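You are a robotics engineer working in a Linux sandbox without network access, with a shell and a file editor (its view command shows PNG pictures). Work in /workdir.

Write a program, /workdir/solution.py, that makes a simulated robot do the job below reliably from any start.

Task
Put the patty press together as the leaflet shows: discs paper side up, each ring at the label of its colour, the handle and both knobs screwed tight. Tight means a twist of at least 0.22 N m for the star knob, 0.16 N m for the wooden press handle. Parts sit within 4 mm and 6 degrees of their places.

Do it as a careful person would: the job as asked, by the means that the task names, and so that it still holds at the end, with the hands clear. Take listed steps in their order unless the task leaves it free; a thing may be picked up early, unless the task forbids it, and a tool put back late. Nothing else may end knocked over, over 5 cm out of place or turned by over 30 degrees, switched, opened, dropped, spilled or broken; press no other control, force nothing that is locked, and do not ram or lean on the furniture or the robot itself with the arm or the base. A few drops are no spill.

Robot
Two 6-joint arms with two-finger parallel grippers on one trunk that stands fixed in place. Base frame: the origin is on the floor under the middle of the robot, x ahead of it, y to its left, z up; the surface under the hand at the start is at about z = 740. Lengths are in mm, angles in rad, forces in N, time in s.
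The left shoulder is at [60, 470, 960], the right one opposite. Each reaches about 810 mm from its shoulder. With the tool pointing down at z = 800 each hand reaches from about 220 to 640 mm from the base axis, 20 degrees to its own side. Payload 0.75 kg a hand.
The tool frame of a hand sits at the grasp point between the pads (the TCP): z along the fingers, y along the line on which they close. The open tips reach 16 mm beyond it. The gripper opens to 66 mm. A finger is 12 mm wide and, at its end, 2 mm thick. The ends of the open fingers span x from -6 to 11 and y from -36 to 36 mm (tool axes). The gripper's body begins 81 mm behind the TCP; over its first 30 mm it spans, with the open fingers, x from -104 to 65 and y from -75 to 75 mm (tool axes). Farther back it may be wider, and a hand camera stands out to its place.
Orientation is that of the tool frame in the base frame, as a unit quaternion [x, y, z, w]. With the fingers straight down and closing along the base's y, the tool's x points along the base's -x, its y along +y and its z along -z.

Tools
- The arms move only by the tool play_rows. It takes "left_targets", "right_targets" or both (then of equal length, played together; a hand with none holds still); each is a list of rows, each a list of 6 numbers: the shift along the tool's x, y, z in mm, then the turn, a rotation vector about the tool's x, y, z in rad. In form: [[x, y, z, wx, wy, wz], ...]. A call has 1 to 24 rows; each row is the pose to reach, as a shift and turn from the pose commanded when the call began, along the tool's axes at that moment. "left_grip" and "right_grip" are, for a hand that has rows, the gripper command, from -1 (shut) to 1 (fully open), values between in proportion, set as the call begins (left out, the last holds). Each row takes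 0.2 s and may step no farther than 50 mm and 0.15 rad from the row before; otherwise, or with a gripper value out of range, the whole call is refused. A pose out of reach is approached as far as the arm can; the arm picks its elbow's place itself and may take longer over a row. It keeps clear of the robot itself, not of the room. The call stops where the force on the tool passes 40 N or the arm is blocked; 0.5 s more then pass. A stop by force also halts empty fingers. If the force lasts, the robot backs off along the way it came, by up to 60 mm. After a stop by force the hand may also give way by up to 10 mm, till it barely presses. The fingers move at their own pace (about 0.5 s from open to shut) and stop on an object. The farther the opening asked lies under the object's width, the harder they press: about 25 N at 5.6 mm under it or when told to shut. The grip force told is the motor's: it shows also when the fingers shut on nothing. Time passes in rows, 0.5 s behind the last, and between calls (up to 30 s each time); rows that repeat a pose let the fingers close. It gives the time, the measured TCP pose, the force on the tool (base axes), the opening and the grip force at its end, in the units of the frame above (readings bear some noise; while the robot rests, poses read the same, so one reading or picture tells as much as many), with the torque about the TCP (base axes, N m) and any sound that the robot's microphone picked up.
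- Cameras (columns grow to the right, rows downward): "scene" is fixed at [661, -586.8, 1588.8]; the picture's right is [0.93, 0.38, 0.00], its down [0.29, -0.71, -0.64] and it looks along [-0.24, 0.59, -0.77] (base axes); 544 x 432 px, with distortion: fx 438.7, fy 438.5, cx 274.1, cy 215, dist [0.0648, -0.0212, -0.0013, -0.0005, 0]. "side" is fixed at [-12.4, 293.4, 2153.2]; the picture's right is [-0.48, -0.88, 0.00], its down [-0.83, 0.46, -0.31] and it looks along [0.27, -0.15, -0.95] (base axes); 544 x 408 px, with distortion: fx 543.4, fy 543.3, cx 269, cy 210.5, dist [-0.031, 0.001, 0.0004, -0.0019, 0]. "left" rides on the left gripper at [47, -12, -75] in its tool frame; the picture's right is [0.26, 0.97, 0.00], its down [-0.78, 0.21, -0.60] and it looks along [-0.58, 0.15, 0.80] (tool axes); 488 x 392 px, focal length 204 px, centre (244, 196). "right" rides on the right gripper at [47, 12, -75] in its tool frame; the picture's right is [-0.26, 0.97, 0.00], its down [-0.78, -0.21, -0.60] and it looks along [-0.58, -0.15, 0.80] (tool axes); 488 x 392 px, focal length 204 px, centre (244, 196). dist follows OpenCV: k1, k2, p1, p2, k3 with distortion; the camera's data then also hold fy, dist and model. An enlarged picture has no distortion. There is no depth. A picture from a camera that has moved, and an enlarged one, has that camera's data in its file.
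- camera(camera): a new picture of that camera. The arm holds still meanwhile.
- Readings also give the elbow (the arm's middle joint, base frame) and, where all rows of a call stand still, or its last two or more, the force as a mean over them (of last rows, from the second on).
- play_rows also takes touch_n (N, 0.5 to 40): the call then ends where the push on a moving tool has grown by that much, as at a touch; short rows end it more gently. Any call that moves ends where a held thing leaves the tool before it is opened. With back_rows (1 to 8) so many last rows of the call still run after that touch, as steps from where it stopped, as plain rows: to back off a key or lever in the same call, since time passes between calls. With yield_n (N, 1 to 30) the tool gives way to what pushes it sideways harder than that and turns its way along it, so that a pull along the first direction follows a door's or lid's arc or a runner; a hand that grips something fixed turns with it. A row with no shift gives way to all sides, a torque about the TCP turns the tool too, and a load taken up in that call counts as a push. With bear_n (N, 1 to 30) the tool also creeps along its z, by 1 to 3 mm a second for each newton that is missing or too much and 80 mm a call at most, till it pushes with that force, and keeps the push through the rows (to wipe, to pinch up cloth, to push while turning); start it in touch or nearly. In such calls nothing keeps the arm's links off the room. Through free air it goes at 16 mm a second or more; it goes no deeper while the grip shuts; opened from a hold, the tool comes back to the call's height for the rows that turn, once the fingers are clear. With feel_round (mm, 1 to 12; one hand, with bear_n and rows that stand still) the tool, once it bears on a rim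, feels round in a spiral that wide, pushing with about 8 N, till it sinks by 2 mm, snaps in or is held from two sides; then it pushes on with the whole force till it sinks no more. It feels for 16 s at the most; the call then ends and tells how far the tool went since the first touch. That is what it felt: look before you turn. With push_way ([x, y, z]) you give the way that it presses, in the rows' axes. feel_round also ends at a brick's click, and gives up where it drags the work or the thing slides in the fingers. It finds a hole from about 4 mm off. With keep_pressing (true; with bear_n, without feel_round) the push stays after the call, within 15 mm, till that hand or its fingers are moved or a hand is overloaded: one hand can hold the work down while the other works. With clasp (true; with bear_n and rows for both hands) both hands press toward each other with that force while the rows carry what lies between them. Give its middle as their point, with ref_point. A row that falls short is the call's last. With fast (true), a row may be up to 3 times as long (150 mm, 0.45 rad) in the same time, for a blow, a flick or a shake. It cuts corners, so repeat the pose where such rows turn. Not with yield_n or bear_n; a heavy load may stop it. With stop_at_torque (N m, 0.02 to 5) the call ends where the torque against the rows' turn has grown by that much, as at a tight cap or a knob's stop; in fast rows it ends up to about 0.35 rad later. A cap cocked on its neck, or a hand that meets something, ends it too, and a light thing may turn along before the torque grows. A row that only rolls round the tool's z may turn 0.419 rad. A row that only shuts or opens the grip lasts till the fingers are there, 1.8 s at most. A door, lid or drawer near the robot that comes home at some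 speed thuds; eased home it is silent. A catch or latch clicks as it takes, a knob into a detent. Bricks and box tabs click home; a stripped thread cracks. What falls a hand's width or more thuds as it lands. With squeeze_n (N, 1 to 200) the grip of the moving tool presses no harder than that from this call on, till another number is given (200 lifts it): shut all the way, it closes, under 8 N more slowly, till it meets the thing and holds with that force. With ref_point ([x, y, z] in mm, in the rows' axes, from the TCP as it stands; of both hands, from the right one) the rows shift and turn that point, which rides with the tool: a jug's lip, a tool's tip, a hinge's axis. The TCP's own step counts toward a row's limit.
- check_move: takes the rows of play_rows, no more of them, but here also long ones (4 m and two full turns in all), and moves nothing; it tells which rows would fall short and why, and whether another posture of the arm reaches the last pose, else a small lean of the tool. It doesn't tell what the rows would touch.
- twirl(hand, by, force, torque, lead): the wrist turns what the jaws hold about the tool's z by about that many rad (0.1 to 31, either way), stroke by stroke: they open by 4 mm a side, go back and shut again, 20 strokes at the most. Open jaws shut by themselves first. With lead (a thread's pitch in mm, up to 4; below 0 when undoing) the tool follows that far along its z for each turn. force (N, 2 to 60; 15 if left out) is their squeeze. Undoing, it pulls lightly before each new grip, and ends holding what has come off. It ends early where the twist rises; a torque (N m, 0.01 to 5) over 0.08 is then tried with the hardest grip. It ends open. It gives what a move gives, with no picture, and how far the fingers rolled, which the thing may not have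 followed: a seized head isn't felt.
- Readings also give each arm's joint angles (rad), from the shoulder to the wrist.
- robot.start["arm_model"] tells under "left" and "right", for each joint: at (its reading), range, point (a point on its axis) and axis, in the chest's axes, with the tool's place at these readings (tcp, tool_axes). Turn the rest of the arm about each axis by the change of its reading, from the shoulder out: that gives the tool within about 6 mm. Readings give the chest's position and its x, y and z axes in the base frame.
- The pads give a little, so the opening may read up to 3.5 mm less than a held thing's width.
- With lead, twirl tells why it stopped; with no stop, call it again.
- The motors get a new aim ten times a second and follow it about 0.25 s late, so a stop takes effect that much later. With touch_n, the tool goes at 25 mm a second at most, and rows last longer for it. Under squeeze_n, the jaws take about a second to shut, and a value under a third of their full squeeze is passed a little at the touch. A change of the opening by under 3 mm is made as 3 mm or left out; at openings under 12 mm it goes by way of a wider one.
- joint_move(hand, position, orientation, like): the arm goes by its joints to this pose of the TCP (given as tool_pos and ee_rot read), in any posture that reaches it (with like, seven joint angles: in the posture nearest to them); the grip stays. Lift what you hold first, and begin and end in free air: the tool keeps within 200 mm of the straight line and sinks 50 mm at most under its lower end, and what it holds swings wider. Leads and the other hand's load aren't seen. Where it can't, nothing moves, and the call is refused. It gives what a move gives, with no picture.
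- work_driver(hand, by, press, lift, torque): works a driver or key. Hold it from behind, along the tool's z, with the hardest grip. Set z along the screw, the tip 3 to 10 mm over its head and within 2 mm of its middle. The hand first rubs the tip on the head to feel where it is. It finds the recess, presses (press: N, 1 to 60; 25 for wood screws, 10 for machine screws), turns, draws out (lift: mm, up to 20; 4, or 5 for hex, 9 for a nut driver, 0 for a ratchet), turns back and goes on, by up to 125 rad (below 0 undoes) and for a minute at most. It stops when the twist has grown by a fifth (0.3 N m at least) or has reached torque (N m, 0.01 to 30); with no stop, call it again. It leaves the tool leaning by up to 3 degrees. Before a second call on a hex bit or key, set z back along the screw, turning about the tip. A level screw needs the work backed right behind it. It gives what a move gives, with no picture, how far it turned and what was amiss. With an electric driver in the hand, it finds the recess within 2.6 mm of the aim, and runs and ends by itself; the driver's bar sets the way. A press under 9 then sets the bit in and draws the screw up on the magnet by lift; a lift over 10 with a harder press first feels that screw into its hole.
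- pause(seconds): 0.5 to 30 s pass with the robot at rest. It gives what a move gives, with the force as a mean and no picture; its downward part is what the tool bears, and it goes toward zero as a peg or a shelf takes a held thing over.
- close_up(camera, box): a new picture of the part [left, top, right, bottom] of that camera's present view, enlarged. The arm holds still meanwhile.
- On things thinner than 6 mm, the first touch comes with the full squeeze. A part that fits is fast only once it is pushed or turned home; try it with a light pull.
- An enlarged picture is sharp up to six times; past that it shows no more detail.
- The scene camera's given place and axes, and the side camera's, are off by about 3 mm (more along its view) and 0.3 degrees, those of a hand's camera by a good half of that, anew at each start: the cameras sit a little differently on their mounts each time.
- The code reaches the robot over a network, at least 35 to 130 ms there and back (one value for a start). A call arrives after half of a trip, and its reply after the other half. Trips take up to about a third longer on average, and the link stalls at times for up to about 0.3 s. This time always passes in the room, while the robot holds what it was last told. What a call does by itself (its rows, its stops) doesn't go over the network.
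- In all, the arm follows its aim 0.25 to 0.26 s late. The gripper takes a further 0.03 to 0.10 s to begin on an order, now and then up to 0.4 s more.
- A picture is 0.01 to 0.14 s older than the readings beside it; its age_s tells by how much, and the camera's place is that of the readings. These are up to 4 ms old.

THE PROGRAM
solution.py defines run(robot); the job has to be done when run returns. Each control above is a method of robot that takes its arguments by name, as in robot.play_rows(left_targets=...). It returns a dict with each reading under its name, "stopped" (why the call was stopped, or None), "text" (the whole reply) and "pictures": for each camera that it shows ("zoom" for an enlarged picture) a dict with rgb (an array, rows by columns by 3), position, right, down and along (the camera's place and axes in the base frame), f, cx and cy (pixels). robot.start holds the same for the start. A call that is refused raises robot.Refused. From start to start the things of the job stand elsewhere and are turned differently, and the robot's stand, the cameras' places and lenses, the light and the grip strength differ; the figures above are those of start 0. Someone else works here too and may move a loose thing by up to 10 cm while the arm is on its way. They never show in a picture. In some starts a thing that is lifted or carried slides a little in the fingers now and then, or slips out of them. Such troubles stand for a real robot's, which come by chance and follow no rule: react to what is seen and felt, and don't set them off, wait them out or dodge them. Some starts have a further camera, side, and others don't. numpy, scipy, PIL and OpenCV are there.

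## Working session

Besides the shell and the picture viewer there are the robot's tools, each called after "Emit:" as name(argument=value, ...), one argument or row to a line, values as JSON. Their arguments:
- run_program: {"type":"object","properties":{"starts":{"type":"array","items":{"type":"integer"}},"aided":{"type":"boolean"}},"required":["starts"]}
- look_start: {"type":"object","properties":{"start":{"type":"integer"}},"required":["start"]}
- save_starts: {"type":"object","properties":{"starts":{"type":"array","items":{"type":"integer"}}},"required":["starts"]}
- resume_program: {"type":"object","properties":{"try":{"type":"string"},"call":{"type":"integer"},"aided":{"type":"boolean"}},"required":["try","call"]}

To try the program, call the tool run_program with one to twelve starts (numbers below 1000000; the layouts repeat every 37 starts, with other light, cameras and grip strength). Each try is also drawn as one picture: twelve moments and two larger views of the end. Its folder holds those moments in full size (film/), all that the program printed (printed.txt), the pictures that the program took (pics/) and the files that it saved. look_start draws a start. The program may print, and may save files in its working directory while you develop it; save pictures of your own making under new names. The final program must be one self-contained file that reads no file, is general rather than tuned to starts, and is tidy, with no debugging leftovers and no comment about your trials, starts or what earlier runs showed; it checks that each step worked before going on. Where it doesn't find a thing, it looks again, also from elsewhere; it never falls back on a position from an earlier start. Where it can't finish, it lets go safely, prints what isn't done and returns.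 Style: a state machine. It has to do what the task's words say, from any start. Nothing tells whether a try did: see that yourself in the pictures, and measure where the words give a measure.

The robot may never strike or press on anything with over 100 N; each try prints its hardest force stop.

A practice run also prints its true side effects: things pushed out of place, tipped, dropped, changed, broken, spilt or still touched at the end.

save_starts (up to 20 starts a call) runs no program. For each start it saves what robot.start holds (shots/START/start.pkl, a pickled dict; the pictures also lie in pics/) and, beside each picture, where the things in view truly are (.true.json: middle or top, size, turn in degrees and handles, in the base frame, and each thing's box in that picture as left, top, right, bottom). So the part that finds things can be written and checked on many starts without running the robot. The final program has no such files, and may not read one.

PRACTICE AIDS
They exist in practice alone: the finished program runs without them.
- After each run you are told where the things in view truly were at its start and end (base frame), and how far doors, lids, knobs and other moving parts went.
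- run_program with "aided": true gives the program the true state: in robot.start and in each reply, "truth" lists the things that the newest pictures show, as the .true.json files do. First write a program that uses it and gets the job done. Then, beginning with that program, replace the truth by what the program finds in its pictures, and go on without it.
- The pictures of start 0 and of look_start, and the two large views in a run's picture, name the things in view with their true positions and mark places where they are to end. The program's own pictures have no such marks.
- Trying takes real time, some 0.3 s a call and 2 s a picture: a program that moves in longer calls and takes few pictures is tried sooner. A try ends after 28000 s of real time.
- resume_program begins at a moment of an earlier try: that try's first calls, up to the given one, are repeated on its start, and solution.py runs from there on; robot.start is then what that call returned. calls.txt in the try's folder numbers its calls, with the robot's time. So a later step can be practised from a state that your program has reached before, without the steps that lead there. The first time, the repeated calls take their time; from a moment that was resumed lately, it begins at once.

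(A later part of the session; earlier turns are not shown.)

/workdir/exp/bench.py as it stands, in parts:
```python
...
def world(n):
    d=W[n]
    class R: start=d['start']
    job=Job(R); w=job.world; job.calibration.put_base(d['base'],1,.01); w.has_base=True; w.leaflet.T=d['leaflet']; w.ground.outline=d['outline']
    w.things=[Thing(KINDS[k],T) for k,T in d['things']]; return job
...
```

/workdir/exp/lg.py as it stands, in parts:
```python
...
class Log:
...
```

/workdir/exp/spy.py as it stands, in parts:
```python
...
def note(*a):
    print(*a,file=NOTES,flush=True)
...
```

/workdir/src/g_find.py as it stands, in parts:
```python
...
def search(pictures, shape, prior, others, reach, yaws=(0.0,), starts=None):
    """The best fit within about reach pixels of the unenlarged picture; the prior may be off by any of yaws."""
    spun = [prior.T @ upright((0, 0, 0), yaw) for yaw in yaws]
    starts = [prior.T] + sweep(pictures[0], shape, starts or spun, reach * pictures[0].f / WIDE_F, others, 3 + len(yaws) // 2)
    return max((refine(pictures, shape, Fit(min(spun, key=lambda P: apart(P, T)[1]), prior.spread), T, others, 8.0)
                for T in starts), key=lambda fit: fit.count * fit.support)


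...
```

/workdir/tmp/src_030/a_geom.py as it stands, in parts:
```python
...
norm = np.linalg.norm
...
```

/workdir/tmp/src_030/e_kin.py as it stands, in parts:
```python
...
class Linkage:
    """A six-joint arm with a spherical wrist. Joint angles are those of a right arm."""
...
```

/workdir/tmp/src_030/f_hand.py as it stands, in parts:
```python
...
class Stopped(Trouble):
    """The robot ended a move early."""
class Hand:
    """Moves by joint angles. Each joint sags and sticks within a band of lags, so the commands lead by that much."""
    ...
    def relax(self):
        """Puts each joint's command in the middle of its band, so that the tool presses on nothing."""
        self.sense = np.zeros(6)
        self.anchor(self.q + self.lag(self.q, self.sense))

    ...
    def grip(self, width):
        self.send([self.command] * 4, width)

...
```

```bash
cd /workdir && ls runs/030_start17 | head; cat runs/030_start17/printed.txt; grep -n "grip\|force" runs/030_start17/calls.txt | tail -3 | cut -c1-300; cat > exp/t79.py <<'E'
from lg import *
import re,glob,os
for run in sys.argv[1:]:
    L=Log(run).d
    links={k:Linkage(L['start'],k) for k in('left','right')}
    M=[m for m in L['moves'] if m['by']=='follow' and m['by2']=='circle' and m['tag'].startswith('screw handle')]
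    snaps=sorted(L['snaps'])
    sq={}
    for n in snaps:
        name,d=pickle.loads(L['snaps'][n])
        if name=='insert': h=d['hands'][d['hand']]; sq[h['side']]=h['squeeze']
    hs=[round(f['T'][2,3]-754,1) for f in L['fits'] if f['kind']=='handle' and f['by']=='locate' and f['T'][2,3]>800]
    print(run,M[0]['side'],sq); print('   shut',' '.join('%.2f'%m['M'][2] for m in M if m['width']<45)); print('   open',' '.join('%.2f'%m['M'][2] for m in M if m['width']>45)); print('   h   ',*hs)
E
./py exp/t79.py 030_start{17,18,7,10,0,2}
```

```text
calls.txt
film
film.png
log.pkl
notes.txt
pics
printed.txt
solution.py
grasp (follower at the green label): the follower isn't made out in the fingers
The press is put together.
calls 2468 cpu 124 done 17
030_start17 right {'left': 21.6, 'right': 21.8}
   shut 0.12 0.12 0.12 0.16 0.17 0.12 -0.02 0.21 0.15 0.14 0.12 0.13 0.13 0.13 0.11 0.13 0.21 0.24 0.28 0.31 0.20
   open -0.14 -0.12 -0.11 -0.13 -0.12 -0.12 -0.07 -0.13 -0.11 -0.12 -0.12 -0.07 -0.12 -0.15 -0.13 -0.16 -0.12 -0.12 -0.14 -0.11
   h    61.7 62.5 62.1 61.7 61.3 60.8 60.7 60.4 60.2 59.7 59.5 59.1 59.0 58.4 57.4 57.3 57.0 56.8 56.7 56.9 56.9 56.9 56.3
030_start18 right {'left': 20.7, 'right': 20.8}
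   shut 0.18 0.17 0.18 0.21 0.15 0.18 0.19 0.24 0.17 0.17 0.17 0.22 0.11 0.12 -0.06 0.12 0.38 0.33 0.32 0.37 0.33
   open -0.13 -0.12 -0.14 -0.13 -0.16 -0.13 -0.13 -0.15 -0.11 -0.13 -0.13 -0.12 -0.10 -0.15 -0.15 -0.13 -0.11 -0.12 -0.12 -0.12
   h    62.4 61.4 60.9 60.9 60.5 60.7 60.3 60.0 59.6 59.1 59.2 58.8 58.4 58.2 58.3 57.9 57.6 57.5 57.3 57.3 57.5 57.4 56.5
030_start7 right {'left': 29.2, 'right': 30.0}
   shut 0.17 0.18 0.14 0.12 0.25 0.15 0.19 0.18 0.18 0.18 0.21 0.07 0.04 -0.04 0.32 0.36 0.32 0.35
   open -0.14 -0.17 -0.16 -0.08 -0.14 -0.18 -0.15 -0.18 -0.15 -0.21 -0.11 -0.19 -0.14 -0.16 -0.14 -0.14 -0.13
   h    62.3 62.4 62.1 61.7 61.4 60.9 60.4 60.0 59.9 59.4 58.7 58.6 57.9 57.7 57.6 57.5 57.5 57.5 57.5 57.1
030_start10 right {'right': 28.3, 'left': 27.8}
   shut 0.20 0.22 0.20 0.22 0.21 0.21 0.19 0.24 0.18 0.27 0.01 0.04 0.15 0.26 0.25 0.30 0.43
   open -0.13 -0.19 -0.19 -0.15 -0.21 -0.17 -0.14 -0.14 0.01 -0.21 -0.15 -0.21 -0.09 -0.21 -0.19 -0.16
   h    62.0 61.9 61.6 61.2 60.8 60.4 60.1 59.7 59.1 58.9 58.5 57.8 57.6 57.5 57.4 57.5 57.6 57.7 56.7
030_start0 right {'left': 25.0, 'right': 25.1}
   shut 0.23 0.17 0.19 0.24 0.19 0.18 0.15 0.11 0.18 0.20 0.19 0.21 0.19 0.08 0.48 0.37
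   open -0.16 -0.20 -0.19 -0.24 -0.21 -0.21 -0.22 -0.17 -0.15 -0.18 -0.15 -0.17 -0.17 -0.22 0.02
   h    62.5 62.6 62.4 62.1 61.4 62.0 61.5 60.3 60.3 60.1 60.3 59.3 58.9 58.7 57.6 57.6 57.1
030_start2 right {'left': 32.7, 'right': 33.2}
   shut 0.22 0.20 0.23 0.21 0.19 0.28 0.27 0.22 0.27 0.21 0.21 0.19 0.11 0.09 0.16 0.45 0.41
   open -0.14 -0.11 -0.13 -0.14 -0.13 -0.13 -0.12 -0.10 -0.14 -0.13 -0.12 -0.13 -0.16 -0.11 -0.08 -0.12
   h    61.7 62.5 62.2 61.5 61.2 60.9 60.8 60.4 59.8 59.6 59.0 58.6 58.0 57.9 57.8 57.5 57.0 56.8
```

```bash
cd /workdir && cat > exp/slides.py <<'E'
from lg import *
import re,glob,os
for run in [r for a in sys.argv[1:] for r in sorted(glob.glob('runs/'+a+'*'))]:
    last=None; tag=''
    for l in open(run+'/notes.txt'):
        if l[0]=='[':
            tag=l.split(' t=')[0]
            if 'choose' in l: last=None
        m=re.search(r'see_held (\D+) sup (\S+) n \d+ \[(.*)\]',l) or re.search(r'(slid)\? sup (\S+) n \d+ \[(.*)\]',l)
        if m:
            v=np.array(m[3].split(),float)
            if float(m[2])>0.55 and (norm(v[:3])>3.2 or norm(v[3:])>3): print(run[5:],tag,m[1],m[2],v)
E
./py exp/slides.py 026 027 028 029 030
```

```text
026_start1 [1038] grasp handle handle 0.94 [ 0.7  2.3 -0.7 -3.   1.7  2.7]
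028_start10 [84] insert disc at the  slid 0.99 [-3.5  0.1  4.  -0.2 -4.   0.2]
028_start10 [344] grasp red ring slid 0.64 [ 2.3  0.1  3.8 -0.  -4.3 -0.3]
028_start10 [850] carry sleeve on th sleeve 0.76 [-0.1 -0.1  3.5  0.2  0.1  0. ]
028_start10 [850] carry sleeve on th slid 0.75 [-0.2 -0.1  4.   0.1  0.3 -0. ]
028_start12 [1013] grasp handle handle 0.91 [ 3.6  0.3 -0.5 -0.1  1.   0.1]
028_start12 [1330] insert spring on th slid 0.60 [ -2.2  -1.2  -2.5   1.4 -12.7  -0. ]
028_start4 [984] carry bar bar 0.96 [-0.8  0.2  3.1 -0.5  0.9  0. ]
028_start5 [1444] grasp spring on th slid 0.60 [ 2.3  2.4 -1.6 -0.2  5.9 -1.2]
028_start6 [752] carry follower at  slid 0.93 [-2.9  0.2  3.8 -0.4  0.6 -0.1]
028_start6 [909] grasp follower at  slid 0.81 [ 1.2  0.1 -3.   0.4 -0.1  0.1]
028_start6 [1577] grasp spring on th slid 0.59 [ -4.1   0.3  -2.4   0.6 -10.6  -0.1]
028_start6 [1595] carry spring on th slid 0.65 [-3.4 -0.3  2.9  0.  -3.2 -0.2]
028_start6 [2385] carry knob on the  slid 0.72 [ 0.3  0.   6.2 -0.1  1.7 -0.3]
028_start9 [787] grasp follower at  slid 0.95 [ 3.1  0.1 12.8 -0.2 -0.1  0.3]
028_start9 [1112] insert bar bar 1.00 [-0.3  0.2 -0.3 -0.7 -4.5  0.1]
028_start9 [1458] grasp spring on th slid 0.72 [ 2.9 -0.5  3.9  0.5  8.   0.3]
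028_start9 [1476] carry spring on th slid 0.76 [ 1.9 -0.3  4.3  0.1  7.3 -0.1]
028_start9 [1482] insert spring on th slid 0.67 [ 2.3  0.   4.  -0.6  8.2 -0.3]
030_start0 [1274] insert spring on th spring 0.76 [ 0.6 -0.3 -0.6  0.6  3.  -0.8]
030_start10 [1152] grasp handle handle 0.93 [ 0.5 -2.8  0.1  3.5  0.3 -3.2]
030_start14 [1601] grasp spring on th spring 0.77 [-0.  -0.1  0.2  7.3  0.3 24.2]
030_start17 [365] carry yellow ring slid 0.89 [ 1.9  0.   3.  -0.1 -0.6 -0. ]
030_start17 [631] grasp follower at  slid 0.62 [-4.6 -0.7  7.  -0.1  3.9  0.3]
030_start17 [654] carry follower at  slid 0.64 [-5.  -0.6  7.3 -0.   3.6  0.4]
030_start17 [658] set_down follower at  slid 0.93 [-3.2  0.5  2.7 -0.1 -3.6  0.2]
030_start18 [1498] carry spring on th spring 0.71 [ 0.5 -0.2 -0.3  8.7  0.1  9.3]
030_start18 [1502] insert spring on th spring 0.76 [ 0.1 -0.1 -0.2 -8.5  2.9 -9.7]
030_start2 [1441] insert spring on th spring 0.81 [ 0.4 -0.2 -0.4  5.   0.3 11.6]
030_start7 [1178] grasp spring on th spring 0.75 [-0.   0.2 -0.2 -0.2  0.5 25.3]
030_start7 [1196] carry spring on th spring 0.82 [ -0.2  -0.2   0.    0.4  -0.4 -25.3]
030_start7 [1228] grasp spring on th spring 0.81 [ -1.   -0.1  -0.7   0.3  -0.4 -25.5]
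030_start8 [1425] insert spring on th spring 0.86 [ 0.4  0.  -0.3  7.1  0.4 10.1]
```

```bash
cd /workdir && cat > tmp/drop.py <<'E'

import zlib
DROPS={}
def plan_drops():
    if not DROPS:
        rng=np.random.default_rng(zlib.crc32(repr(SPY.start['left_tool_pos']).encode())+SEED); DROPS['rng']=rng
        for k in rng.choice(17,COUNT,replace=False,p=WEIGHTS/WEIGHTS.sum()): DROPS[int(k)]=str(rng.choice(['lift','travel','travel','over','lineup']))
        note('   drops',{k:v for k,v in DROPS.items() if k!='rng'})
    return DROPS.get(JOB.world.slots.index(JOB.slot)) if JOB.held is not None else None
def drop(hand):
    T=hand.T@JOB.held; note('   DROP',DROPS.pop(JOB.world.slots.index(JOB.slot)),JOB.thing.kind.name,T[:3,3],rel(T))
    hand.grip(min(66,hand.width+8)); hand.grip(0); hand.relax()
    raise Stopped('the held thing left the tool')
_follow=Hand.follow
def follow(s,postures,**o):
    phase=SPY.tag.startswith('carry') and plan_drops()
    if phase=='travel' or (phase=='over' and JOB.move.spot is None):
        _follow(s,postures[:1+int(len(postures)*(1 if phase=='over' else DROPS['rng'].uniform(.1,.9)))],**o); drop(s)
    return _follow(s,postures,**o)
Hand.follow=follow
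_glide=Hand.glide
def glide(s,*stops):
    _glide(s,*stops)
    if JOB.slot and (SPY.tag[:5],plan_drops()) in(('grasp','lift'),('inser','lineup')): drop(s)
Hand.glide=glide
SEED,COUNT=1,4
WEIGHTS=np.array([1.,1,1,.7,.7,.7,.7,.7,.7,.8,.8,2,1.5,.8,.8,1,1])
E
./mk spy tmp/drop.py && rm -rf tmp/src_031 && cp -r src tmp/src_031
```

```text
(no output)
```

Emit:
run_program(
  starts=[19,4,5,6,9,11,12,13,16,37,38,39],
  aided=true,
)

```text
start 19: the program ran to its end; ended at 1676 s after 1446 calls; force stops 0; side effects: none; picture: runs/031_start19/film.png
truly, at the start (base frame, mm): patty press base middle [450.0, -95.0, 797.0], turned -97.0 degrees; lifter disc middle [301.0, 159.0, 744.0], turned 37.0 degrees; red mould ring middle [531.0, 281.0, 753.0], turned 168.0 degrees; press follower middle [518.0, 123.0, 758.0], turned -13.0 degrees; lifter disc middle [322.0, 244.0, 744.0], turned -94.0 degrees; yellow mould ring middle [400.0, 161.0, 753.0], turned -99.0 degrees; press follower middle [626.0, 213.0, 758.0], turned -4.0 degrees; lifter disc middle [405.0, 351.0, 744.0], turned 113.0 degrees; green mould ring middle [449.0, 269.0, 753.0], turned -96.0 degrees; press follower middle [659.0, 344.0, 758.0], turned 69.0 degrees; press bar middle [340.0, -50.0, 752.0], turned -90.0 degrees; stop sleeve middle [295.0, -268.0, 763.0], turned 148.0 degrees; press spring middle [582.0, -325.0, 755.0], turned 122.0 degrees; stop sleeve middle [309.0, -338.0, 763.0], turned -37.0 degrees; press spring middle [557.0, -231.0, 755.0], turned -9.0 degrees; star knob middle [449.0, -366.0, 752.0], turned -17.0 degrees
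truly, at the end (base frame, mm): patty press base middle [450.0, -95.0, 797.0], turned -97.0 degrees; lifter disc middle [467.0, -18.0, 758.0], turned 37.0 degrees; red mould ring middle [467.0, -17.0, 767.0], turned -73.0 degrees; press follower middle [458.0, -94.0, 781.0], turned 32.0 degrees; lifter disc middle [448.0, -174.0, 758.0], turned 131.0 degrees; yellow mould ring middle [457.0, -94.0, 767.0], turned 156.0 degrees; press follower middle [449.0, -174.0, 781.0], turned 173.0 degrees; lifter disc middle [457.0, -95.0, 758.0], turned -174.0 degrees; green mould ring middle [448.0, -174.0, 767.0], turned 85.0 degrees; press follower middle [467.0, -17.0, 781.0], turned 24.0 degrees; press bar middle [457.0, -96.0, 812.0], turned -97.0 degrees; stop sleeve middle [475.0, 41.0, 777.0], turned -77.0 degrees; press spring middle [553.0, -313.0, 749.0], turned 121.0 degrees; stop sleeve middle [442.0, -231.0, 777.0], turned -23.0 degrees; press spring middle [557.0, -231.0, 755.0], turned -9.0 degrees; star knob middle [449.0, -366.0, 752.0], turned -17.0 degrees
carry (follower at the green label): the held thing left the tool
carry (spring on the red side's post): the held thing left the tool
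Not done: spring on the red side's post, spring on the green side's post, knob on the red side's post, knob on the green side's post
calls 1446 cpu 128 done 13

start 4: the program ran to its end; ended at 1381 s after 1206 calls; force stops 0; side effects: none; picture: runs/031_start4/film.png
truly, at the start (base frame, mm): patty press base middle [514.0, -9.0, 797.0], turned -85.0 degrees; lifter disc middle [345.0, 210.0, 744.0], turned -81.0 degrees; red mould ring middle [557.0, 322.0, 753.0], turned -71.0 degrees; press follower middle [648.0, 311.0, 758.0], turned 35.0 degrees; lifter disc middle [322.0, 299.0, 744.0], turned 23.0 degrees; yellow mould ring middle [534.0, 230.0, 753.0], turned -79.0 degrees; press follower middle [438.0, 208.0, 758.0], turned 93.0 degrees; lifter disc middle [301.0, 406.0, 744.0], turned 166.0 degrees; green mould ring middle [433.0, 351.0, 753.0], turned -74.0 degrees; press follower middle [589.0, 415.0, 758.0], turned -105.0 degrees; press bar middle [395.0, 2.0, 752.0], turned -100.0 degrees; stop sleeve middle [539.0, -240.0, 763.0], turned 95.0 degrees; press spring middle [586.0, -270.0, 755.0], turned 31.0 degrees; stop sleeve middle [363.0, -280.0, 763.0], turned 8.0 degrees; press spring middle [633.0, -251.0, 755.0], turned -153.0 degrees; star knob middle [306.0, -222.0, 752.0], turned -34.0 degrees
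truly, at the end (base frame, mm): patty press base middle [514.0, -9.0, 797.0], turned -85.0 degrees; lifter disc middle [522.0, -9.0, 758.0], turned -21.0 degrees; red mould ring middle [515.0, 68.0, 767.0], turned 4.0 degrees; press follower middle [528.0, -88.0, 781.0], turned 142.0 degrees; lifter disc middle [528.0, -87.0, 758.0], turned -50.0 degrees; yellow mould ring middle [522.0, -10.0, 767.0], turned -34.0 degrees; press follower middle [515.0, 67.0, 781.0], turned -102.0 degrees; lifter disc middle [515.0, 69.0, 758.0], turned -15.0 degrees; green mould ring middle [528.0, -87.0, 767.0], turned 155.0 degrees; press follower middle [523.0, -10.0, 781.0], turned 165.0 degrees; press bar middle [395.0, 2.0, 752.0], turned -100.0 degrees; stop sleeve middle [575.0, -176.0, 751.0], turned 102.0 degrees; press spring middle [586.0, -270.0, 755.0], turned 31.0 degrees; stop sleeve middle [510.0, 129.0, 777.0], turned 39.0 degrees; press spring middle [633.0, -251.0, 755.0], turned -153.0 degrees; star knob middle [306.0, -222.0, 752.0], turned -34.0 degrees
grasp (red ring): the held thing left the tool
carry (follower at the green label): the held thing left the tool
carry (sleeve on the green side's post): the held thing left the tool
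Not done: sleeve on the green side's post, bar, handle, spring on the red side's post, spring on the green side's post, knob on the red side's post, knob on the green side's post
calls 1206 cpu 186 done 10

start 5: the program ran to its end; ended at 1040 s after 847 calls; force stops 0; side effects: none; picture: runs/031_start5/film.png
truly, at the start (base frame, mm): patty press base middle [524.0, 9.0, 797.0], turned -89.0 degrees; lifter disc middle [373.0, 234.0, 744.0], turned 114.0 degrees; red mould ring middle [485.0, 463.0, 753.0], turned 47.0 degrees; press follower middle [335.0, 140.0, 758.0], turned -179.0 degrees; lifter disc middle [404.0, 314.0, 744.0], turned 7.0 degrees; yellow mould ring middle [497.0, 222.0, 753.0], turned -99.0 degrees; press follower middle [584.0, 259.0, 758.0], turned -108.0 degrees; lifter disc middle [337.0, 405.0, 744.0], turned -17.0 degrees; green mould ring middle [548.0, 355.0, 753.0], turned -75.0 degrees; press follower middle [637.0, 402.0, 758.0], turned 11.0 degrees; press bar middle [401.0, 8.0, 752.0], turned -91.0 degrees; stop sleeve middle [592.0, -206.0, 763.0], turned -91.0 degrees; press spring middle [494.0, -215.0, 755.0], turned 156.0 degrees; stop sleeve middle [543.0, -205.0, 763.0], turned 107.0 degrees; press spring middle [460.0, -271.0, 755.0], turned 16.0 degrees; star knob middle [351.0, -288.0, 752.0], turned -148.0 degrees
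truly, at the end (base frame, mm): patty press base middle [524.0, 9.0, 797.0], turned -89.0 degrees; lifter disc middle [532.0, 10.0, 758.0], turned -49.0 degrees; red mould ring middle [530.0, 88.0, 767.0], turned -118.0 degrees; press follower middle [530.0, 88.0, 781.0], turned 76.0 degrees; lifter disc middle [533.0, -68.0, 758.0], turned -127.0 degrees; yellow mould ring middle [532.0, 10.0, 767.0], turned -69.0 degrees; press follower middle [532.0, 10.0, 781.0], turned -63.0 degrees; lifter disc middle [530.0, 87.0, 758.0], turned -167.0 degrees; green mould ring middle [533.0, -68.0, 767.0], turned 18.0 degrees; press follower middle [532.0, -67.0, 781.0], turned -110.0 degrees; press bar middle [401.0, 8.0, 752.0], turned -91.0 degrees; stop sleeve middle [592.0, -206.0, 763.0], turned -91.0 degrees; press spring middle [494.0, -215.0, 755.0], turned 156.0 degrees; stop sleeve middle [504.0, -237.0, 751.0], turned 129.0 degrees; press spring middle [460.0, -271.0, 755.0], turned 16.0 degrees; star knob middle [351.0, -288.0, 752.0], turned -148.0 degrees
carry (disc at the green label): the held thing left the tool
carry (green ring): the held thing left the tool
grasp (sleeve on the red side's post): the held thing left the tool
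Not done: sleeve on the red side's post, sleeve on the green side's post, bar, handle, spring on the red side's post, spring on the green side's post, knob on the red side's post, knob on the green side's post
calls 847 cpu 162 done 9

start 6: the program ran to its end; ended at 3141 s after 2856 calls; force stops 0; side effects: none; picture: runs/031_start6/film.png
truly, at the start (base frame, mm): patty press base middle [505.0, -80.0, 797.0], turned -86.0 degrees; lifter disc middle [452.0, 145.0, 744.0], turned 170.0 degrees; red mould ring middle [495.0, 355.0, 753.0], turned -72.0 degrees; press follower middle [751.0, 232.0, 758.0], turned 134.0 degrees; lifter disc middle [416.0, 251.0, 744.0], turned 63.0 degrees; yellow mould ring middle [574.0, 153.0, 753.0], turned -101.0 degrees; press follower middle [655.0, 202.0, 758.0], turned 167.0 degrees; lifter disc middle [401.0, 403.0, 744.0], turned 126.0 degrees; green mould ring middle [517.0, 260.0, 753.0], turned -81.0 degrees; press follower middle [650.0, 350.0, 758.0], turned -112.0 degrees; press bar middle [405.0, -66.0, 752.0], turned -89.0 degrees; stop sleeve middle [599.0, -86.0, 763.0], turned 132.0 degrees; press spring middle [606.0, -413.0, 755.0], turned -132.0 degrees; stop sleeve middle [431.0, -341.0, 763.0], turned -121.0 degrees; press spring middle [596.0, -366.0, 755.0], turned 31.0 degrees; star knob middle [351.0, -288.0, 752.0], turned 9.0 degrees
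truly, at the end (base frame, mm): patty press base middle [505.0, -80.0, 797.0], turned -87.0 degrees; lifter disc middle [517.0, -157.0, 758.0], turned 115.0 degrees; red mould ring middle [508.0, -1.0, 767.0], turned -101.0 degrees; press follower middle [519.0, -157.0, 781.0], turned -90.0 degrees; lifter disc middle [508.0, -2.0, 758.0], turned 72.0 degrees; yellow mould ring middle [513.0, -80.0, 767.0], turned -25.0 degrees; press follower middle [513.0, -79.0, 781.0], turned -73.0 degrees; lifter disc middle [513.0, -80.0, 758.0], turned 171.0 degrees; green mould ring middle [518.0, -157.0, 767.0], turned -156.0 degrees; press follower middle [508.0, 0.0, 781.0], turned -157.0 degrees; press bar middle [513.0, -80.0, 812.0], turned -87.0 degrees; stop sleeve middle [522.0, -216.0, 777.0], turned 24.0 degrees; press spring middle [506.0, 58.0, 827.0], turned -150.0 degrees; stop sleeve middle [506.0, 57.0, 777.0], turned 28.0 degrees; press spring middle [522.0, -216.0, 827.0], turned 43.0 degrees; star knob middle [521.0, -217.0, 854.0], turned 32.0 degrees
carry (disc at the red label): the held thing left the tool
carry (yellow ring): the held thing left the tool
carry (sleeve on the green side's post): the held thing left the tool
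grasp (sleeve on the green side's post): the sleeve isn't seen where it should be
grasp (sleeve on the green side's post): the sleeve isn't seen where it should be
grasp (sleeve on the green side's post): the sleeve isn't seen where it should be
grasp (sleeve on the green side's post): the sleeve isn't seen where it should be
grasp (sleeve on the green side's post): the sleeve isn't seen where it should be
grasp (bar): the held thing left the tool
The press is put together.
calls 2856 cpu 218 done 17

start 9: the program ran to its end; ended at 1387 s after 1122 calls; force stops 0; side effects: none; picture: runs/031_start9/film.png
truly, at the start (base frame, mm): patty press base middle [516.0, -134.0, 797.0], turned -91.0 degrees; lifter disc middle [413.0, 67.0, 744.0], turned 7.0 degrees; red mould ring middle [624.0, 238.0, 753.0], turned -88.0 degrees; press follower middle [338.0, 312.0, 758.0], turned 7.0 degrees; lifter disc middle [367.0, 153.0, 744.0], turned 115.0 degrees; yellow mould ring middle [502.0, 96.0, 753.0], turned 71.0 degrees; press follower middle [616.0, 123.0, 758.0], turned 79.0 degrees; lifter disc middle [469.0, 303.0, 744.0], turned -109.0 degrees; green mould ring middle [507.0, 180.0, 753.0], turned -91.0 degrees; press follower middle [723.0, 264.0, 758.0], turned -21.0 degrees; press bar middle [379.0, -145.0, 752.0], turned 79.0 degrees; stop sleeve middle [493.0, -476.0, 763.0], turned 156.0 degrees; press spring middle [585.0, -411.0, 755.0], turned -47.0 degrees; stop sleeve middle [538.0, -383.0, 763.0], turned -93.0 degrees; press spring middle [676.0, -517.0, 755.0], turned 124.0 degrees; star knob middle [365.0, -344.0, 752.0], turned -127.0 degrees
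truly, at the end (base frame, mm): patty press base middle [516.0, -134.0, 797.0], turned -91.0 degrees; lifter disc middle [526.0, -56.0, 758.0], turned -7.0 degrees; red mould ring middle [525.0, -56.0, 767.0], turned -74.0 degrees; press follower middle [525.0, -55.0, 781.0], turned -69.0 degrees; lifter disc middle [524.0, -134.0, 758.0], turned 54.0 degrees; yellow mould ring middle [524.0, -133.0, 767.0], turned 146.0 degrees; press follower middle [453.0, 83.0, 758.0], turned -75.0 degrees; lifter disc middle [523.0, -212.0, 758.0], turned 72.0 degrees; green mould ring middle [523.0, -212.0, 767.0], turned -171.0 degrees; press follower middle [525.0, -133.0, 781.0], turned -127.0 degrees; press bar middle [379.0, -145.0, 752.0], turned 79.0 degrees; stop sleeve middle [493.0, -476.0, 763.0], turned 156.0 degrees; press spring middle [585.0, -411.0, 755.0], turned -47.0 degrees; stop sleeve middle [538.0, -383.0, 763.0], turned -93.0 degrees; press spring middle [676.0, -517.0, 755.0], turned 124.0 degrees; star knob middle [365.0, -344.0, 752.0], turned -127.0 degrees
carry (follower at the yellow label): the held thing left the tool
Not done: follower at the green label, sleeve on the red side's post, sleeve on the green side's post, bar, handle, spring on the red side's post, spring on the green side's post, knob on the red side's post, knob on the green side's post
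calls 1122 cpu 203 done 8

start 11: the program ran to its end; ended at 1122 s after 932 calls; force stops 0; side effects: none; picture: runs/031_start11/film.png
truly, at the start (base frame, mm): patty press base middle [475.0, -57.0, 797.0], turned -88.0 degrees; lifter disc middle [345.0, 162.0, 744.0], turned -90.0 degrees; red mould ring middle [437.0, 354.0, 753.0], turned 16.0 degrees; press follower middle [531.0, 221.0, 758.0], turned 9.0 degrees; lifter disc middle [371.0, 233.0, 744.0], turned 178.0 degrees; yellow mould ring middle [438.0, 155.0, 753.0], turned -92.0 degrees; press follower middle [670.0, 212.0, 758.0], turned -24.0 degrees; lifter disc middle [265.0, 254.0, 744.0], turned 159.0 degrees; green mould ring middle [448.0, 253.0, 753.0], turned -81.0 degrees; press follower middle [522.0, 349.0, 758.0], turned 171.0 degrees; press bar middle [342.0, -76.0, 752.0], turned -103.0 degrees; stop sleeve middle [645.0, -426.0, 763.0], turned -151.0 degrees; press spring middle [555.0, -155.0, 755.0], turned -2.0 degrees; stop sleeve middle [598.0, -330.0, 763.0], turned 120.0 degrees; press spring middle [412.0, -468.0, 755.0], turned 137.0 degrees; star knob middle [423.0, -309.0, 752.0], turned 18.0 degrees
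truly, at the end (base frame, mm): patty press base middle [475.0, -57.0, 797.0], turned -88.0 degrees; lifter disc middle [479.0, 20.0, 758.0], turned -76.0 degrees; red mould ring middle [480.0, 19.0, 767.0], turned -120.0 degrees; press follower middle [484.0, -56.0, 781.0], turned 84.0 degrees; lifter disc middle [482.0, -56.0, 758.0], turned 114.0 degrees; yellow mould ring middle [483.0, -57.0, 767.0], turned -49.0 degrees; press follower middle [581.0, 93.0, 758.0], turned -100.0 degrees; lifter disc middle [485.0, -135.0, 758.0], turned 117.0 degrees; green mould ring middle [484.0, -135.0, 767.0], turned -141.0 degrees; press follower middle [480.0, 18.0, 781.0], turned -54.0 degrees; press bar middle [342.0, -76.0, 752.0], turned -103.0 degrees; stop sleeve middle [645.0, -426.0, 763.0], turned -151.0 degrees; press spring middle [555.0, -155.0, 755.0], turned -2.0 degrees; stop sleeve middle [598.0, -330.0, 763.0], turned 120.0 degrees; press spring middle [412.0, -468.0, 755.0], turned 137.0 degrees; star knob middle [423.0, -309.0, 752.0], turned 18.0 degrees
grasp (disc at the yellow label): the disc isn't seen where it should be
carry (disc at the green label): the held thing left the tool
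carry (follower at the green label): the held thing left the tool
Not done: follower at the green label, sleeve on the red side's post, sleeve on the green side's post, bar, handle, spring on the red side's post, spring on the green side's post, knob on the red side's post, knob on the green side's post
calls 932 cpu 166 done 8

start 12: the program ran to its end; ended at 1409 s after 1216 calls; force stops 0; side effects: none; picture: runs/031_start12/film.png
truly, at the start (base frame, mm): patty press base middle [506.0, -23.0, 797.0], turned -92.0 degrees; lifter disc middle [384.0, 206.0, 744.0], turned -61.0 degrees; red mould ring middle [497.0, 392.0, 753.0], turned -89.0 degrees; press follower middle [584.0, 224.0, 758.0], turned -161.0 degrees; lifter disc middle [418.0, 348.0, 744.0], turned 4.0 degrees; yellow mould ring middle [492.0, 215.0, 753.0], turned -79.0 degrees; press follower middle [755.0, 334.0, 758.0], turned -154.0 degrees; lifter disc middle [355.0, 433.0, 744.0], turned -83.0 degrees; green mould ring middle [574.0, 347.0, 753.0], turned -92.0 degrees; press follower middle [654.0, 324.0, 758.0], turned 179.0 degrees; press bar middle [409.0, -2.0, 752.0], turned -88.0 degrees; stop sleeve middle [446.0, -225.0, 763.0], turned -172.0 degrees; press spring middle [348.0, 10.0, 755.0], turned 101.0 degrees; stop sleeve middle [603.0, -37.0, 763.0], turned 75.0 degrees; press spring middle [432.0, -288.0, 755.0], turned 90.0 degrees; star knob middle [342.0, -125.0, 752.0], turned 95.0 degrees
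truly, at the end (base frame, mm): patty press base middle [506.0, -23.0, 797.0], turned -92.0 degrees; lifter disc middle [516.0, 55.0, 758.0], turned -122.0 degrees; red mould ring middle [516.0, 56.0, 767.0], turned -1.0 degrees; press follower middle [517.0, 57.0, 781.0], turned -70.0 degrees; lifter disc middle [514.0, -24.0, 758.0], turned -134.0 degrees; yellow mould ring middle [514.0, -23.0, 767.0], turned -49.0 degrees; press follower middle [512.0, -101.0, 781.0], turned -168.0 degrees; lifter disc middle [512.0, -100.0, 758.0], turned 112.0 degrees; green mould ring middle [512.0, -101.0, 767.0], turned 104.0 degrees; press follower middle [514.0, -23.0, 781.0], turned 179.0 degrees; press bar middle [515.0, -23.0, 812.0], turned -92.0 degrees; stop sleeve middle [518.0, 114.0, 777.0], turned -126.0 degrees; press spring middle [348.0, 10.0, 755.0], turned 101.0 degrees; stop sleeve middle [510.0, -160.0, 777.0], turned 165.0 degrees; press spring middle [432.0, -288.0, 755.0], turned 90.0 degrees; star knob middle [342.0, -125.0, 752.0], turned 95.0 degrees
grasp (disc at the red label): the held thing left the tool
carry (red ring): the held thing left the tool
insert (bar): the held thing left the tool
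carry (handle): the held thing left the tool
Not done: handle, spring on the red side's post, spring on the green side's post, knob on the red side's post, knob on the green side's post
calls 1216 cpu 155 done 12

start 13: the program ran to its end; ended at 1354 s after 1266 calls; force stops 0; side effects: none; picture: runs/031_start13/film.png
truly, at the start (base frame, mm): patty press base middle [430.0, -49.0, 797.0], turned 90.0 degrees; lifter disc middle [363.0, 177.0, 744.0], turned 83.0 degrees; red mould ring middle [532.0, 360.0, 753.0], turned 76.0 degrees; press follower middle [523.0, 264.0, 758.0], turned -97.0 degrees; lifter disc middle [300.0, 266.0, 744.0], turned -89.0 degrees; yellow mould ring middle [462.0, 165.0, 753.0], turned -106.0 degrees; press follower middle [599.0, 232.0, 758.0], turned -160.0 degrees; lifter disc middle [370.0, 259.0, 744.0], turned 172.0 degrees; green mould ring middle [445.0, 265.0, 753.0], turned -90.0 degrees; press follower middle [663.0, 336.0, 758.0], turned 77.0 degrees; press bar middle [304.0, -40.0, 752.0], turned -93.0 degrees; stop sleeve middle [366.0, -268.0, 763.0], turned 156.0 degrees; press spring middle [480.0, -431.0, 755.0], turned 3.0 degrees; stop sleeve middle [435.0, -265.0, 763.0], turned 162.0 degrees; press spring middle [540.0, -357.0, 755.0], turned 166.0 degrees; star knob middle [306.0, -269.0, 752.0], turned -91.0 degrees
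truly, at the end (base frame, mm): patty press base middle [430.0, -49.0, 797.0], turned 90.0 degrees; lifter disc middle [421.0, -127.0, 758.0], turned -6.0 degrees; red mould ring middle [422.0, -127.0, 767.0], turned 106.0 degrees; press follower middle [422.0, -126.0, 781.0], turned -22.0 degrees; lifter disc middle [423.0, 29.0, 758.0], turned 90.0 degrees; yellow mould ring middle [422.0, -48.0, 767.0], turned -91.0 degrees; press follower middle [422.0, -48.0, 781.0], turned -90.0 degrees; lifter disc middle [422.0, -48.0, 758.0], turned 82.0 degrees; green mould ring middle [423.0, 28.0, 767.0], turned 16.0 degrees; press follower middle [424.0, 27.0, 781.0], turned 62.0 degrees; press bar middle [304.0, -40.0, 752.0], turned -93.0 degrees; stop sleeve middle [507.0, -242.0, 751.0], turned 176.0 degrees; press spring middle [480.0, -431.0, 755.0], turned 3.0 degrees; stop sleeve middle [421.0, -187.0, 777.0], turned 163.0 degrees; press spring middle [540.0, -357.0, 755.0], turned 166.0 degrees; star knob middle [306.0, -269.0, 752.0], turned -91.0 degrees
carry (disc at the green label): the held thing left the tool
carry (follower at the yellow label): the held thing left the tool
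grasp (sleeve on the red side's post): the held thing left the tool
Not done: sleeve on the green side's post, bar, handle, spring on the red side's post, spring on the green side's post, knob on the red side's post, knob on the green side's post
calls 1266 cpu 161 done 10

start 16: the program ran to its end; ended at 2165 s after 1738 calls; force stops 0; side effects: none; picture: runs/031_start16/film.png
truly, at the start (base frame, mm): patty press base middle [396.0, -47.0, 797.0], turned 98.0 degrees; lifter disc middle [351.0, 169.0, 744.0], turned -81.0 degrees; red mould ring middle [529.0, 358.0, 753.0], turned -102.0 degrees; press follower middle [522.0, -63.0, 758.0], turned -103.0 degrees; lifter disc middle [456.0, 271.0, 744.0], turned -166.0 degrees; yellow mould ring middle [514.0, 182.0, 753.0], turned -91.0 degrees; press follower middle [528.0, 100.0, 758.0], turned -102.0 degrees; lifter disc middle [425.0, 363.0, 744.0], turned -157.0 degrees; green mould ring middle [658.0, 259.0, 753.0], turned 97.0 degrees; press follower middle [307.0, 250.0, 758.0], turned -81.0 degrees; press bar middle [293.0, -105.0, 752.0], turned -89.0 degrees; stop sleeve middle [511.0, -213.0, 763.0], turned -166.0 degrees; press spring middle [542.0, -121.0, 755.0], turned -151.0 degrees; stop sleeve middle [355.0, -373.0, 763.0], turned 138.0 degrees; press spring middle [376.0, -424.0, 755.0], turned 39.0 degrees; star knob middle [314.0, -300.0, 752.0], turned 28.0 degrees
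truly, at the end (base frame, mm): patty press base middle [396.0, -47.0, 797.0], turned 98.0 degrees; lifter disc middle [378.0, 29.0, 758.0], turned 10.0 degrees; red mould ring middle [399.0, -126.0, 767.0], turned 124.0 degrees; press follower middle [399.0, -125.0, 781.0], turned 38.0 degrees; lifter disc middle [399.0, -126.0, 758.0], turned 89.0 degrees; yellow mould ring middle [389.0, -48.0, 767.0], turned -135.0 degrees; press follower middle [377.0, 29.0, 781.0], turned 17.0 degrees; lifter disc middle [389.0, -48.0, 758.0], turned 98.0 degrees; green mould ring middle [378.0, 29.0, 767.0], turned 172.0 degrees; press follower middle [389.0, -48.0, 781.0], turned 85.0 degrees; press bar middle [389.0, -49.0, 812.0], turned -82.0 degrees; stop sleeve middle [370.0, 88.0, 777.0], turned -166.0 degrees; press spring middle [519.0, -134.0, 749.0], turned 63.0 degrees; stop sleeve middle [406.0, -184.0, 777.0], turned -177.0 degrees; press spring middle [407.0, -183.0, 827.0], turned 114.0 degrees; star knob middle [314.0, -300.0, 752.0], turned 28.0 degrees
carry (follower at the red label): the held thing left the tool
carry (bar): the held thing left the tool
carry (handle): the held thing left the tool
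grasp (spring on the green side's post): the held thing left the tool
grasp (spring on the green side's post): the spring isn't seen where it should be
grasp (spring on the green side's post): the spring isn't seen where it should be
grasp (spring on the green side's post): the spring isn't seen where it should be
grasp (spring on the green side's post): the spring isn't seen where it should be
Not done: spring on the green side's post, knob on the red side's post, knob on the green side's post
calls 1738 cpu 235 done 14

start 37: the program ran to its end; ended at 1008 s after 913 calls; force stops 0; side effects: none; picture: runs/031_start37/film.png
truly, at the start (base frame, mm): patty press base middle [478.0, -7.0, 797.0], turned -85.0 degrees; lifter disc middle [325.0, 203.0, 744.0], turned -91.0 degrees; red mould ring middle [529.0, 443.0, 753.0], turned 151.0 degrees; press follower middle [515.0, 260.0, 758.0], turned 180.0 degrees; lifter disc middle [315.0, 286.0, 744.0], turned 29.0 degrees; yellow mould ring middle [403.0, 228.0, 753.0], turned 83.0 degrees; press follower middle [648.0, 298.0, 758.0], turned -125.0 degrees; lifter disc middle [338.0, 406.0, 744.0], turned 63.0 degrees; green mould ring middle [529.0, 334.0, 753.0], turned -94.0 degrees; press follower middle [628.0, 393.0, 758.0], turned 13.0 degrees; press bar middle [329.0, 2.0, 752.0], turned -89.0 degrees; stop sleeve middle [382.0, -221.0, 763.0], turned -53.0 degrees; press spring middle [507.0, -224.0, 755.0], turned 157.0 degrees; stop sleeve middle [383.0, -112.0, 763.0], turned 24.0 degrees; press spring middle [274.0, -159.0, 755.0], turned 51.0 degrees; star knob middle [317.0, -226.0, 752.0], turned -45.0 degrees
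truly, at the end (base frame, mm): patty press base middle [478.0, -7.0, 797.0], turned -85.0 degrees; lifter disc middle [493.0, -83.0, 758.0], turned 149.0 degrees; red mould ring middle [479.0, 72.0, 767.0], turned -135.0 degrees; press follower middle [479.0, 72.0, 781.0], turned -49.0 degrees; lifter disc middle [486.0, -6.0, 758.0], turned -61.0 degrees; yellow mould ring middle [486.0, -6.0, 767.0], turned -7.0 degrees; press follower middle [493.0, -83.0, 781.0], turned -109.0 degrees; lifter disc middle [479.0, 71.0, 758.0], turned -71.0 degrees; green mould ring middle [493.0, -83.0, 767.0], turned -49.0 degrees; press follower middle [487.0, -6.0, 781.0], turned -61.0 degrees; press bar middle [329.0, 2.0, 752.0], turned -89.0 degrees; stop sleeve middle [382.0, -221.0, 763.0], turned -53.0 degrees; press spring middle [507.0, -224.0, 755.0], turned 157.0 degrees; stop sleeve middle [282.0, 338.0, 751.0], turned 137.0 degrees; press spring middle [274.0, -159.0, 755.0], turned 51.0 degrees; star knob middle [317.0, -226.0, 752.0], turned -45.0 degrees
carry (sleeve on the red side's post): the held thing left the tool
grasp (sleeve on the red side's post): the sleeve isn't seen where it should be
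grasp (sleeve on the red side's post): the sleeve isn't seen where it should be
grasp (sleeve on the red side's post): the sleeve isn't seen where it should be
grasp (sleeve on the red side's post): the sleeve isn't seen where it should be
grasp (sleeve on the red side's post): the sleeve isn't seen where it should be
grasp (sleeve on the red side's post): the sleeve isn't seen where it should be
grasp (sleeve on the red side's post): the sleeve isn't seen where it should be
grasp (sleeve on the red side's post): the sleeve isn't seen where it should be
Not done: sleeve on the red side's post, sleeve on the green side's post, bar, handle, spring on the red side's post, spring on the green side's post, knob on the red side's post, knob on the green side's post
calls 913 cpu 126 done 9

start 38: the program ran to its end; ended at 1046 s after 949 calls; force stops 0; side effects: none; picture: runs/031_start38/film.png
truly, at the start (base frame, mm): patty press base middle [433.0, -48.0, 797.0], turned -89.0 degrees; lifter disc middle [304.0, 190.0, 744.0], turned -111.0 degrees; red mould ring middle [603.0, 312.0, 753.0], turned -167.0 degrees; press follower middle [635.0, 198.0, 758.0], turned 54.0 degrees; lifter disc middle [295.0, 278.0, 744.0], turned -64.0 degrees; yellow mould ring middle [428.0, 179.0, 753.0], turned -92.0 degrees; press follower middle [471.0, 264.0, 758.0], turned -177.0 degrees; lifter disc middle [314.0, 358.0, 744.0], turned -96.0 degrees; green mould ring middle [390.0, 297.0, 753.0], turned -85.0 degrees; press follower middle [504.0, 186.0, 758.0], turned 179.0 degrees; press bar middle [290.0, -50.0, 752.0], turned -90.0 degrees; stop sleeve middle [399.0, -288.0, 763.0], turned -157.0 degrees; press spring middle [661.0,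 -404.0, 755.0], turned -9.0 degrees; stop sleeve middle [457.0, -285.0, 763.0], turned -16.0 degrees; press spring middle [344.0, -95.0, 755.0], turned -146.0 degrees; star knob middle [321.0, -296.0, 752.0], turned -75.0 degrees
truly, at the end (base frame, mm): patty press base middle [433.0, -48.0, 797.0], turned -89.0 degrees; lifter disc middle [439.0, 30.0, 758.0], turned 158.0 degrees; red mould ring middle [439.0, 31.0, 767.0], turned -61.0 degrees; press follower middle [443.0, -126.0, 781.0], turned 86.0 degrees; lifter disc middle [443.0, -126.0, 758.0], turned 56.0 degrees; yellow mould ring middle [441.0, -47.0, 767.0], turned -71.0 degrees; press follower middle [439.0, 30.0, 781.0], turned 17.0 degrees; lifter disc middle [441.0, -47.0, 758.0], turned 114.0 degrees; green mould ring middle [443.0, -126.0, 767.0], turned -115.0 degrees; press follower middle [441.0, -48.0, 781.0], turned -37.0 degrees; press bar middle [290.0, -50.0, 752.0], turned -90.0 degrees; stop sleeve middle [408.0, -274.0, 763.0], turned -128.0 degrees; press spring middle [661.0, -404.0, 755.0], turned -9.0 degrees; stop sleeve middle [457.0, -285.0, 763.0], turned -16.0 degrees; press spring middle [344.0, -95.0, 755.0], turned -146.0 degrees; star knob middle [321.0, -296.0, 752.0], turned -75.0 degrees
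grasp (disc at the yellow label): the disc isn't seen where it should be
carry (follower at the yellow label): the held thing left the tool
grasp (sleeve on the red side's post): the held thing left the tool
grasp (sleeve on the red side's post): the sleeve isn't seen where it should be
grasp (sleeve on the red side's post): the sleeve isn't seen where it should be
grasp (sleeve on the red side's post): the sleeve isn't seen where it should be
grasp (sleeve on the red side's post): the sleeve isn't seen where it should be
grasp (sleeve on the red side's post): the sleeve isn't seen where it should be
grasp (sleeve on the red side's post): the sleeve isn't seen where it should be
grasp (sleeve on the red side's post): the sleeve isn't seen where it should be
grasp (sleeve on the red side's post): the sleeve isn't seen where it should be
Not done: sleeve on the red side's post, sleeve on the green side's post, bar, handle, spring on the red side's post, spring on the green side's post, knob on the red side's post, knob on the green side's post
calls 949 cpu 121 done 9

start 39: the program ran to its end; ended at 2844 s after 2424 calls; force stops 0; side effects: none; picture: runs/031_start39/film.png
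truly, at the start (base frame, mm): patty press base middle [509.0, -43.0, 797.0], turned -94.0 degrees; lifter disc middle [269.0, 218.0, 744.0], turned -54.0 degrees; red mould ring middle [446.0, 358.0, 753.0], turned -102.0 degrees; press follower middle [581.0, 201.0, 758.0], turned 179.0 degrees; lifter disc middle [369.0, 211.0, 744.0], turned -86.0 degrees; yellow mould ring middle [445.0, 175.0, 753.0], turned -90.0 degrees; press follower middle [681.0, 214.0, 758.0], turned -85.0 degrees; lifter disc middle [346.0, 339.0, 744.0], turned -106.0 degrees; green mould ring middle [462.0, 254.0, 753.0], turned -83.0 degrees; press follower middle [541.0, 319.0, 758.0], turned -80.0 degrees; press bar middle [331.0, 2.0, 752.0], turned -90.0 degrees; stop sleeve middle [341.0, -203.0, 763.0], turned -101.0 degrees; press spring middle [447.0, -451.0, 755.0], turned -82.0 degrees; stop sleeve middle [419.0, -276.0, 763.0], turned -175.0 degrees; press spring middle [469.0, -254.0, 755.0], turned -177.0 degrees; star knob middle [409.0, -206.0, 752.0], turned -99.0 degrees
truly, at the end (base frame, mm): patty press base middle [509.0, -43.0, 797.0], turned -94.0 degrees; lifter disc middle [523.0, 35.0, 758.0], turned -174.0 degrees; red mould ring middle [523.0, 35.0, 767.0], turned 78.0 degrees; press follower middle [518.0, -43.0, 781.0], turned 175.0 degrees; lifter disc middle [516.0, -44.0, 758.0], turned -154.0 degrees; yellow mould ring middle [517.0, -43.0, 767.0], turned -165.0 degrees; press follower middle [512.0, -122.0, 781.0], turned -145.0 degrees; lifter disc middle [511.0, -122.0, 758.0], turned 88.0 degrees; green mould ring middle [512.0, -122.0, 767.0], turned 171.0 degrees; press follower middle [523.0, 34.0, 781.0], turned 40.0 degrees; press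 bar middle [517.0, -43.0, 812.0], turned -94.0 degrees; stop sleeve middle [527.0, 94.0, 777.0], turned -114.0 degrees; press spring middle [527.0, 93.0, 827.0], turned 7.0 degrees; stop sleeve middle [508.0, -180.0, 777.0], turned -143.0 degrees; press spring middle [508.0, -180.0, 827.0], turned -146.0 degrees; star knob middle [508.0, -180.0, 854.0], turned -89.0 degrees
carry (disc at the yellow label): the held thing left the tool
grasp (disc at the green label): the held thing left the tool
carry (follower at the yellow label): the held thing left the tool
grasp (bar): the held thing left the tool
The press is put together.
calls 2424 cpu 176 done 17
```

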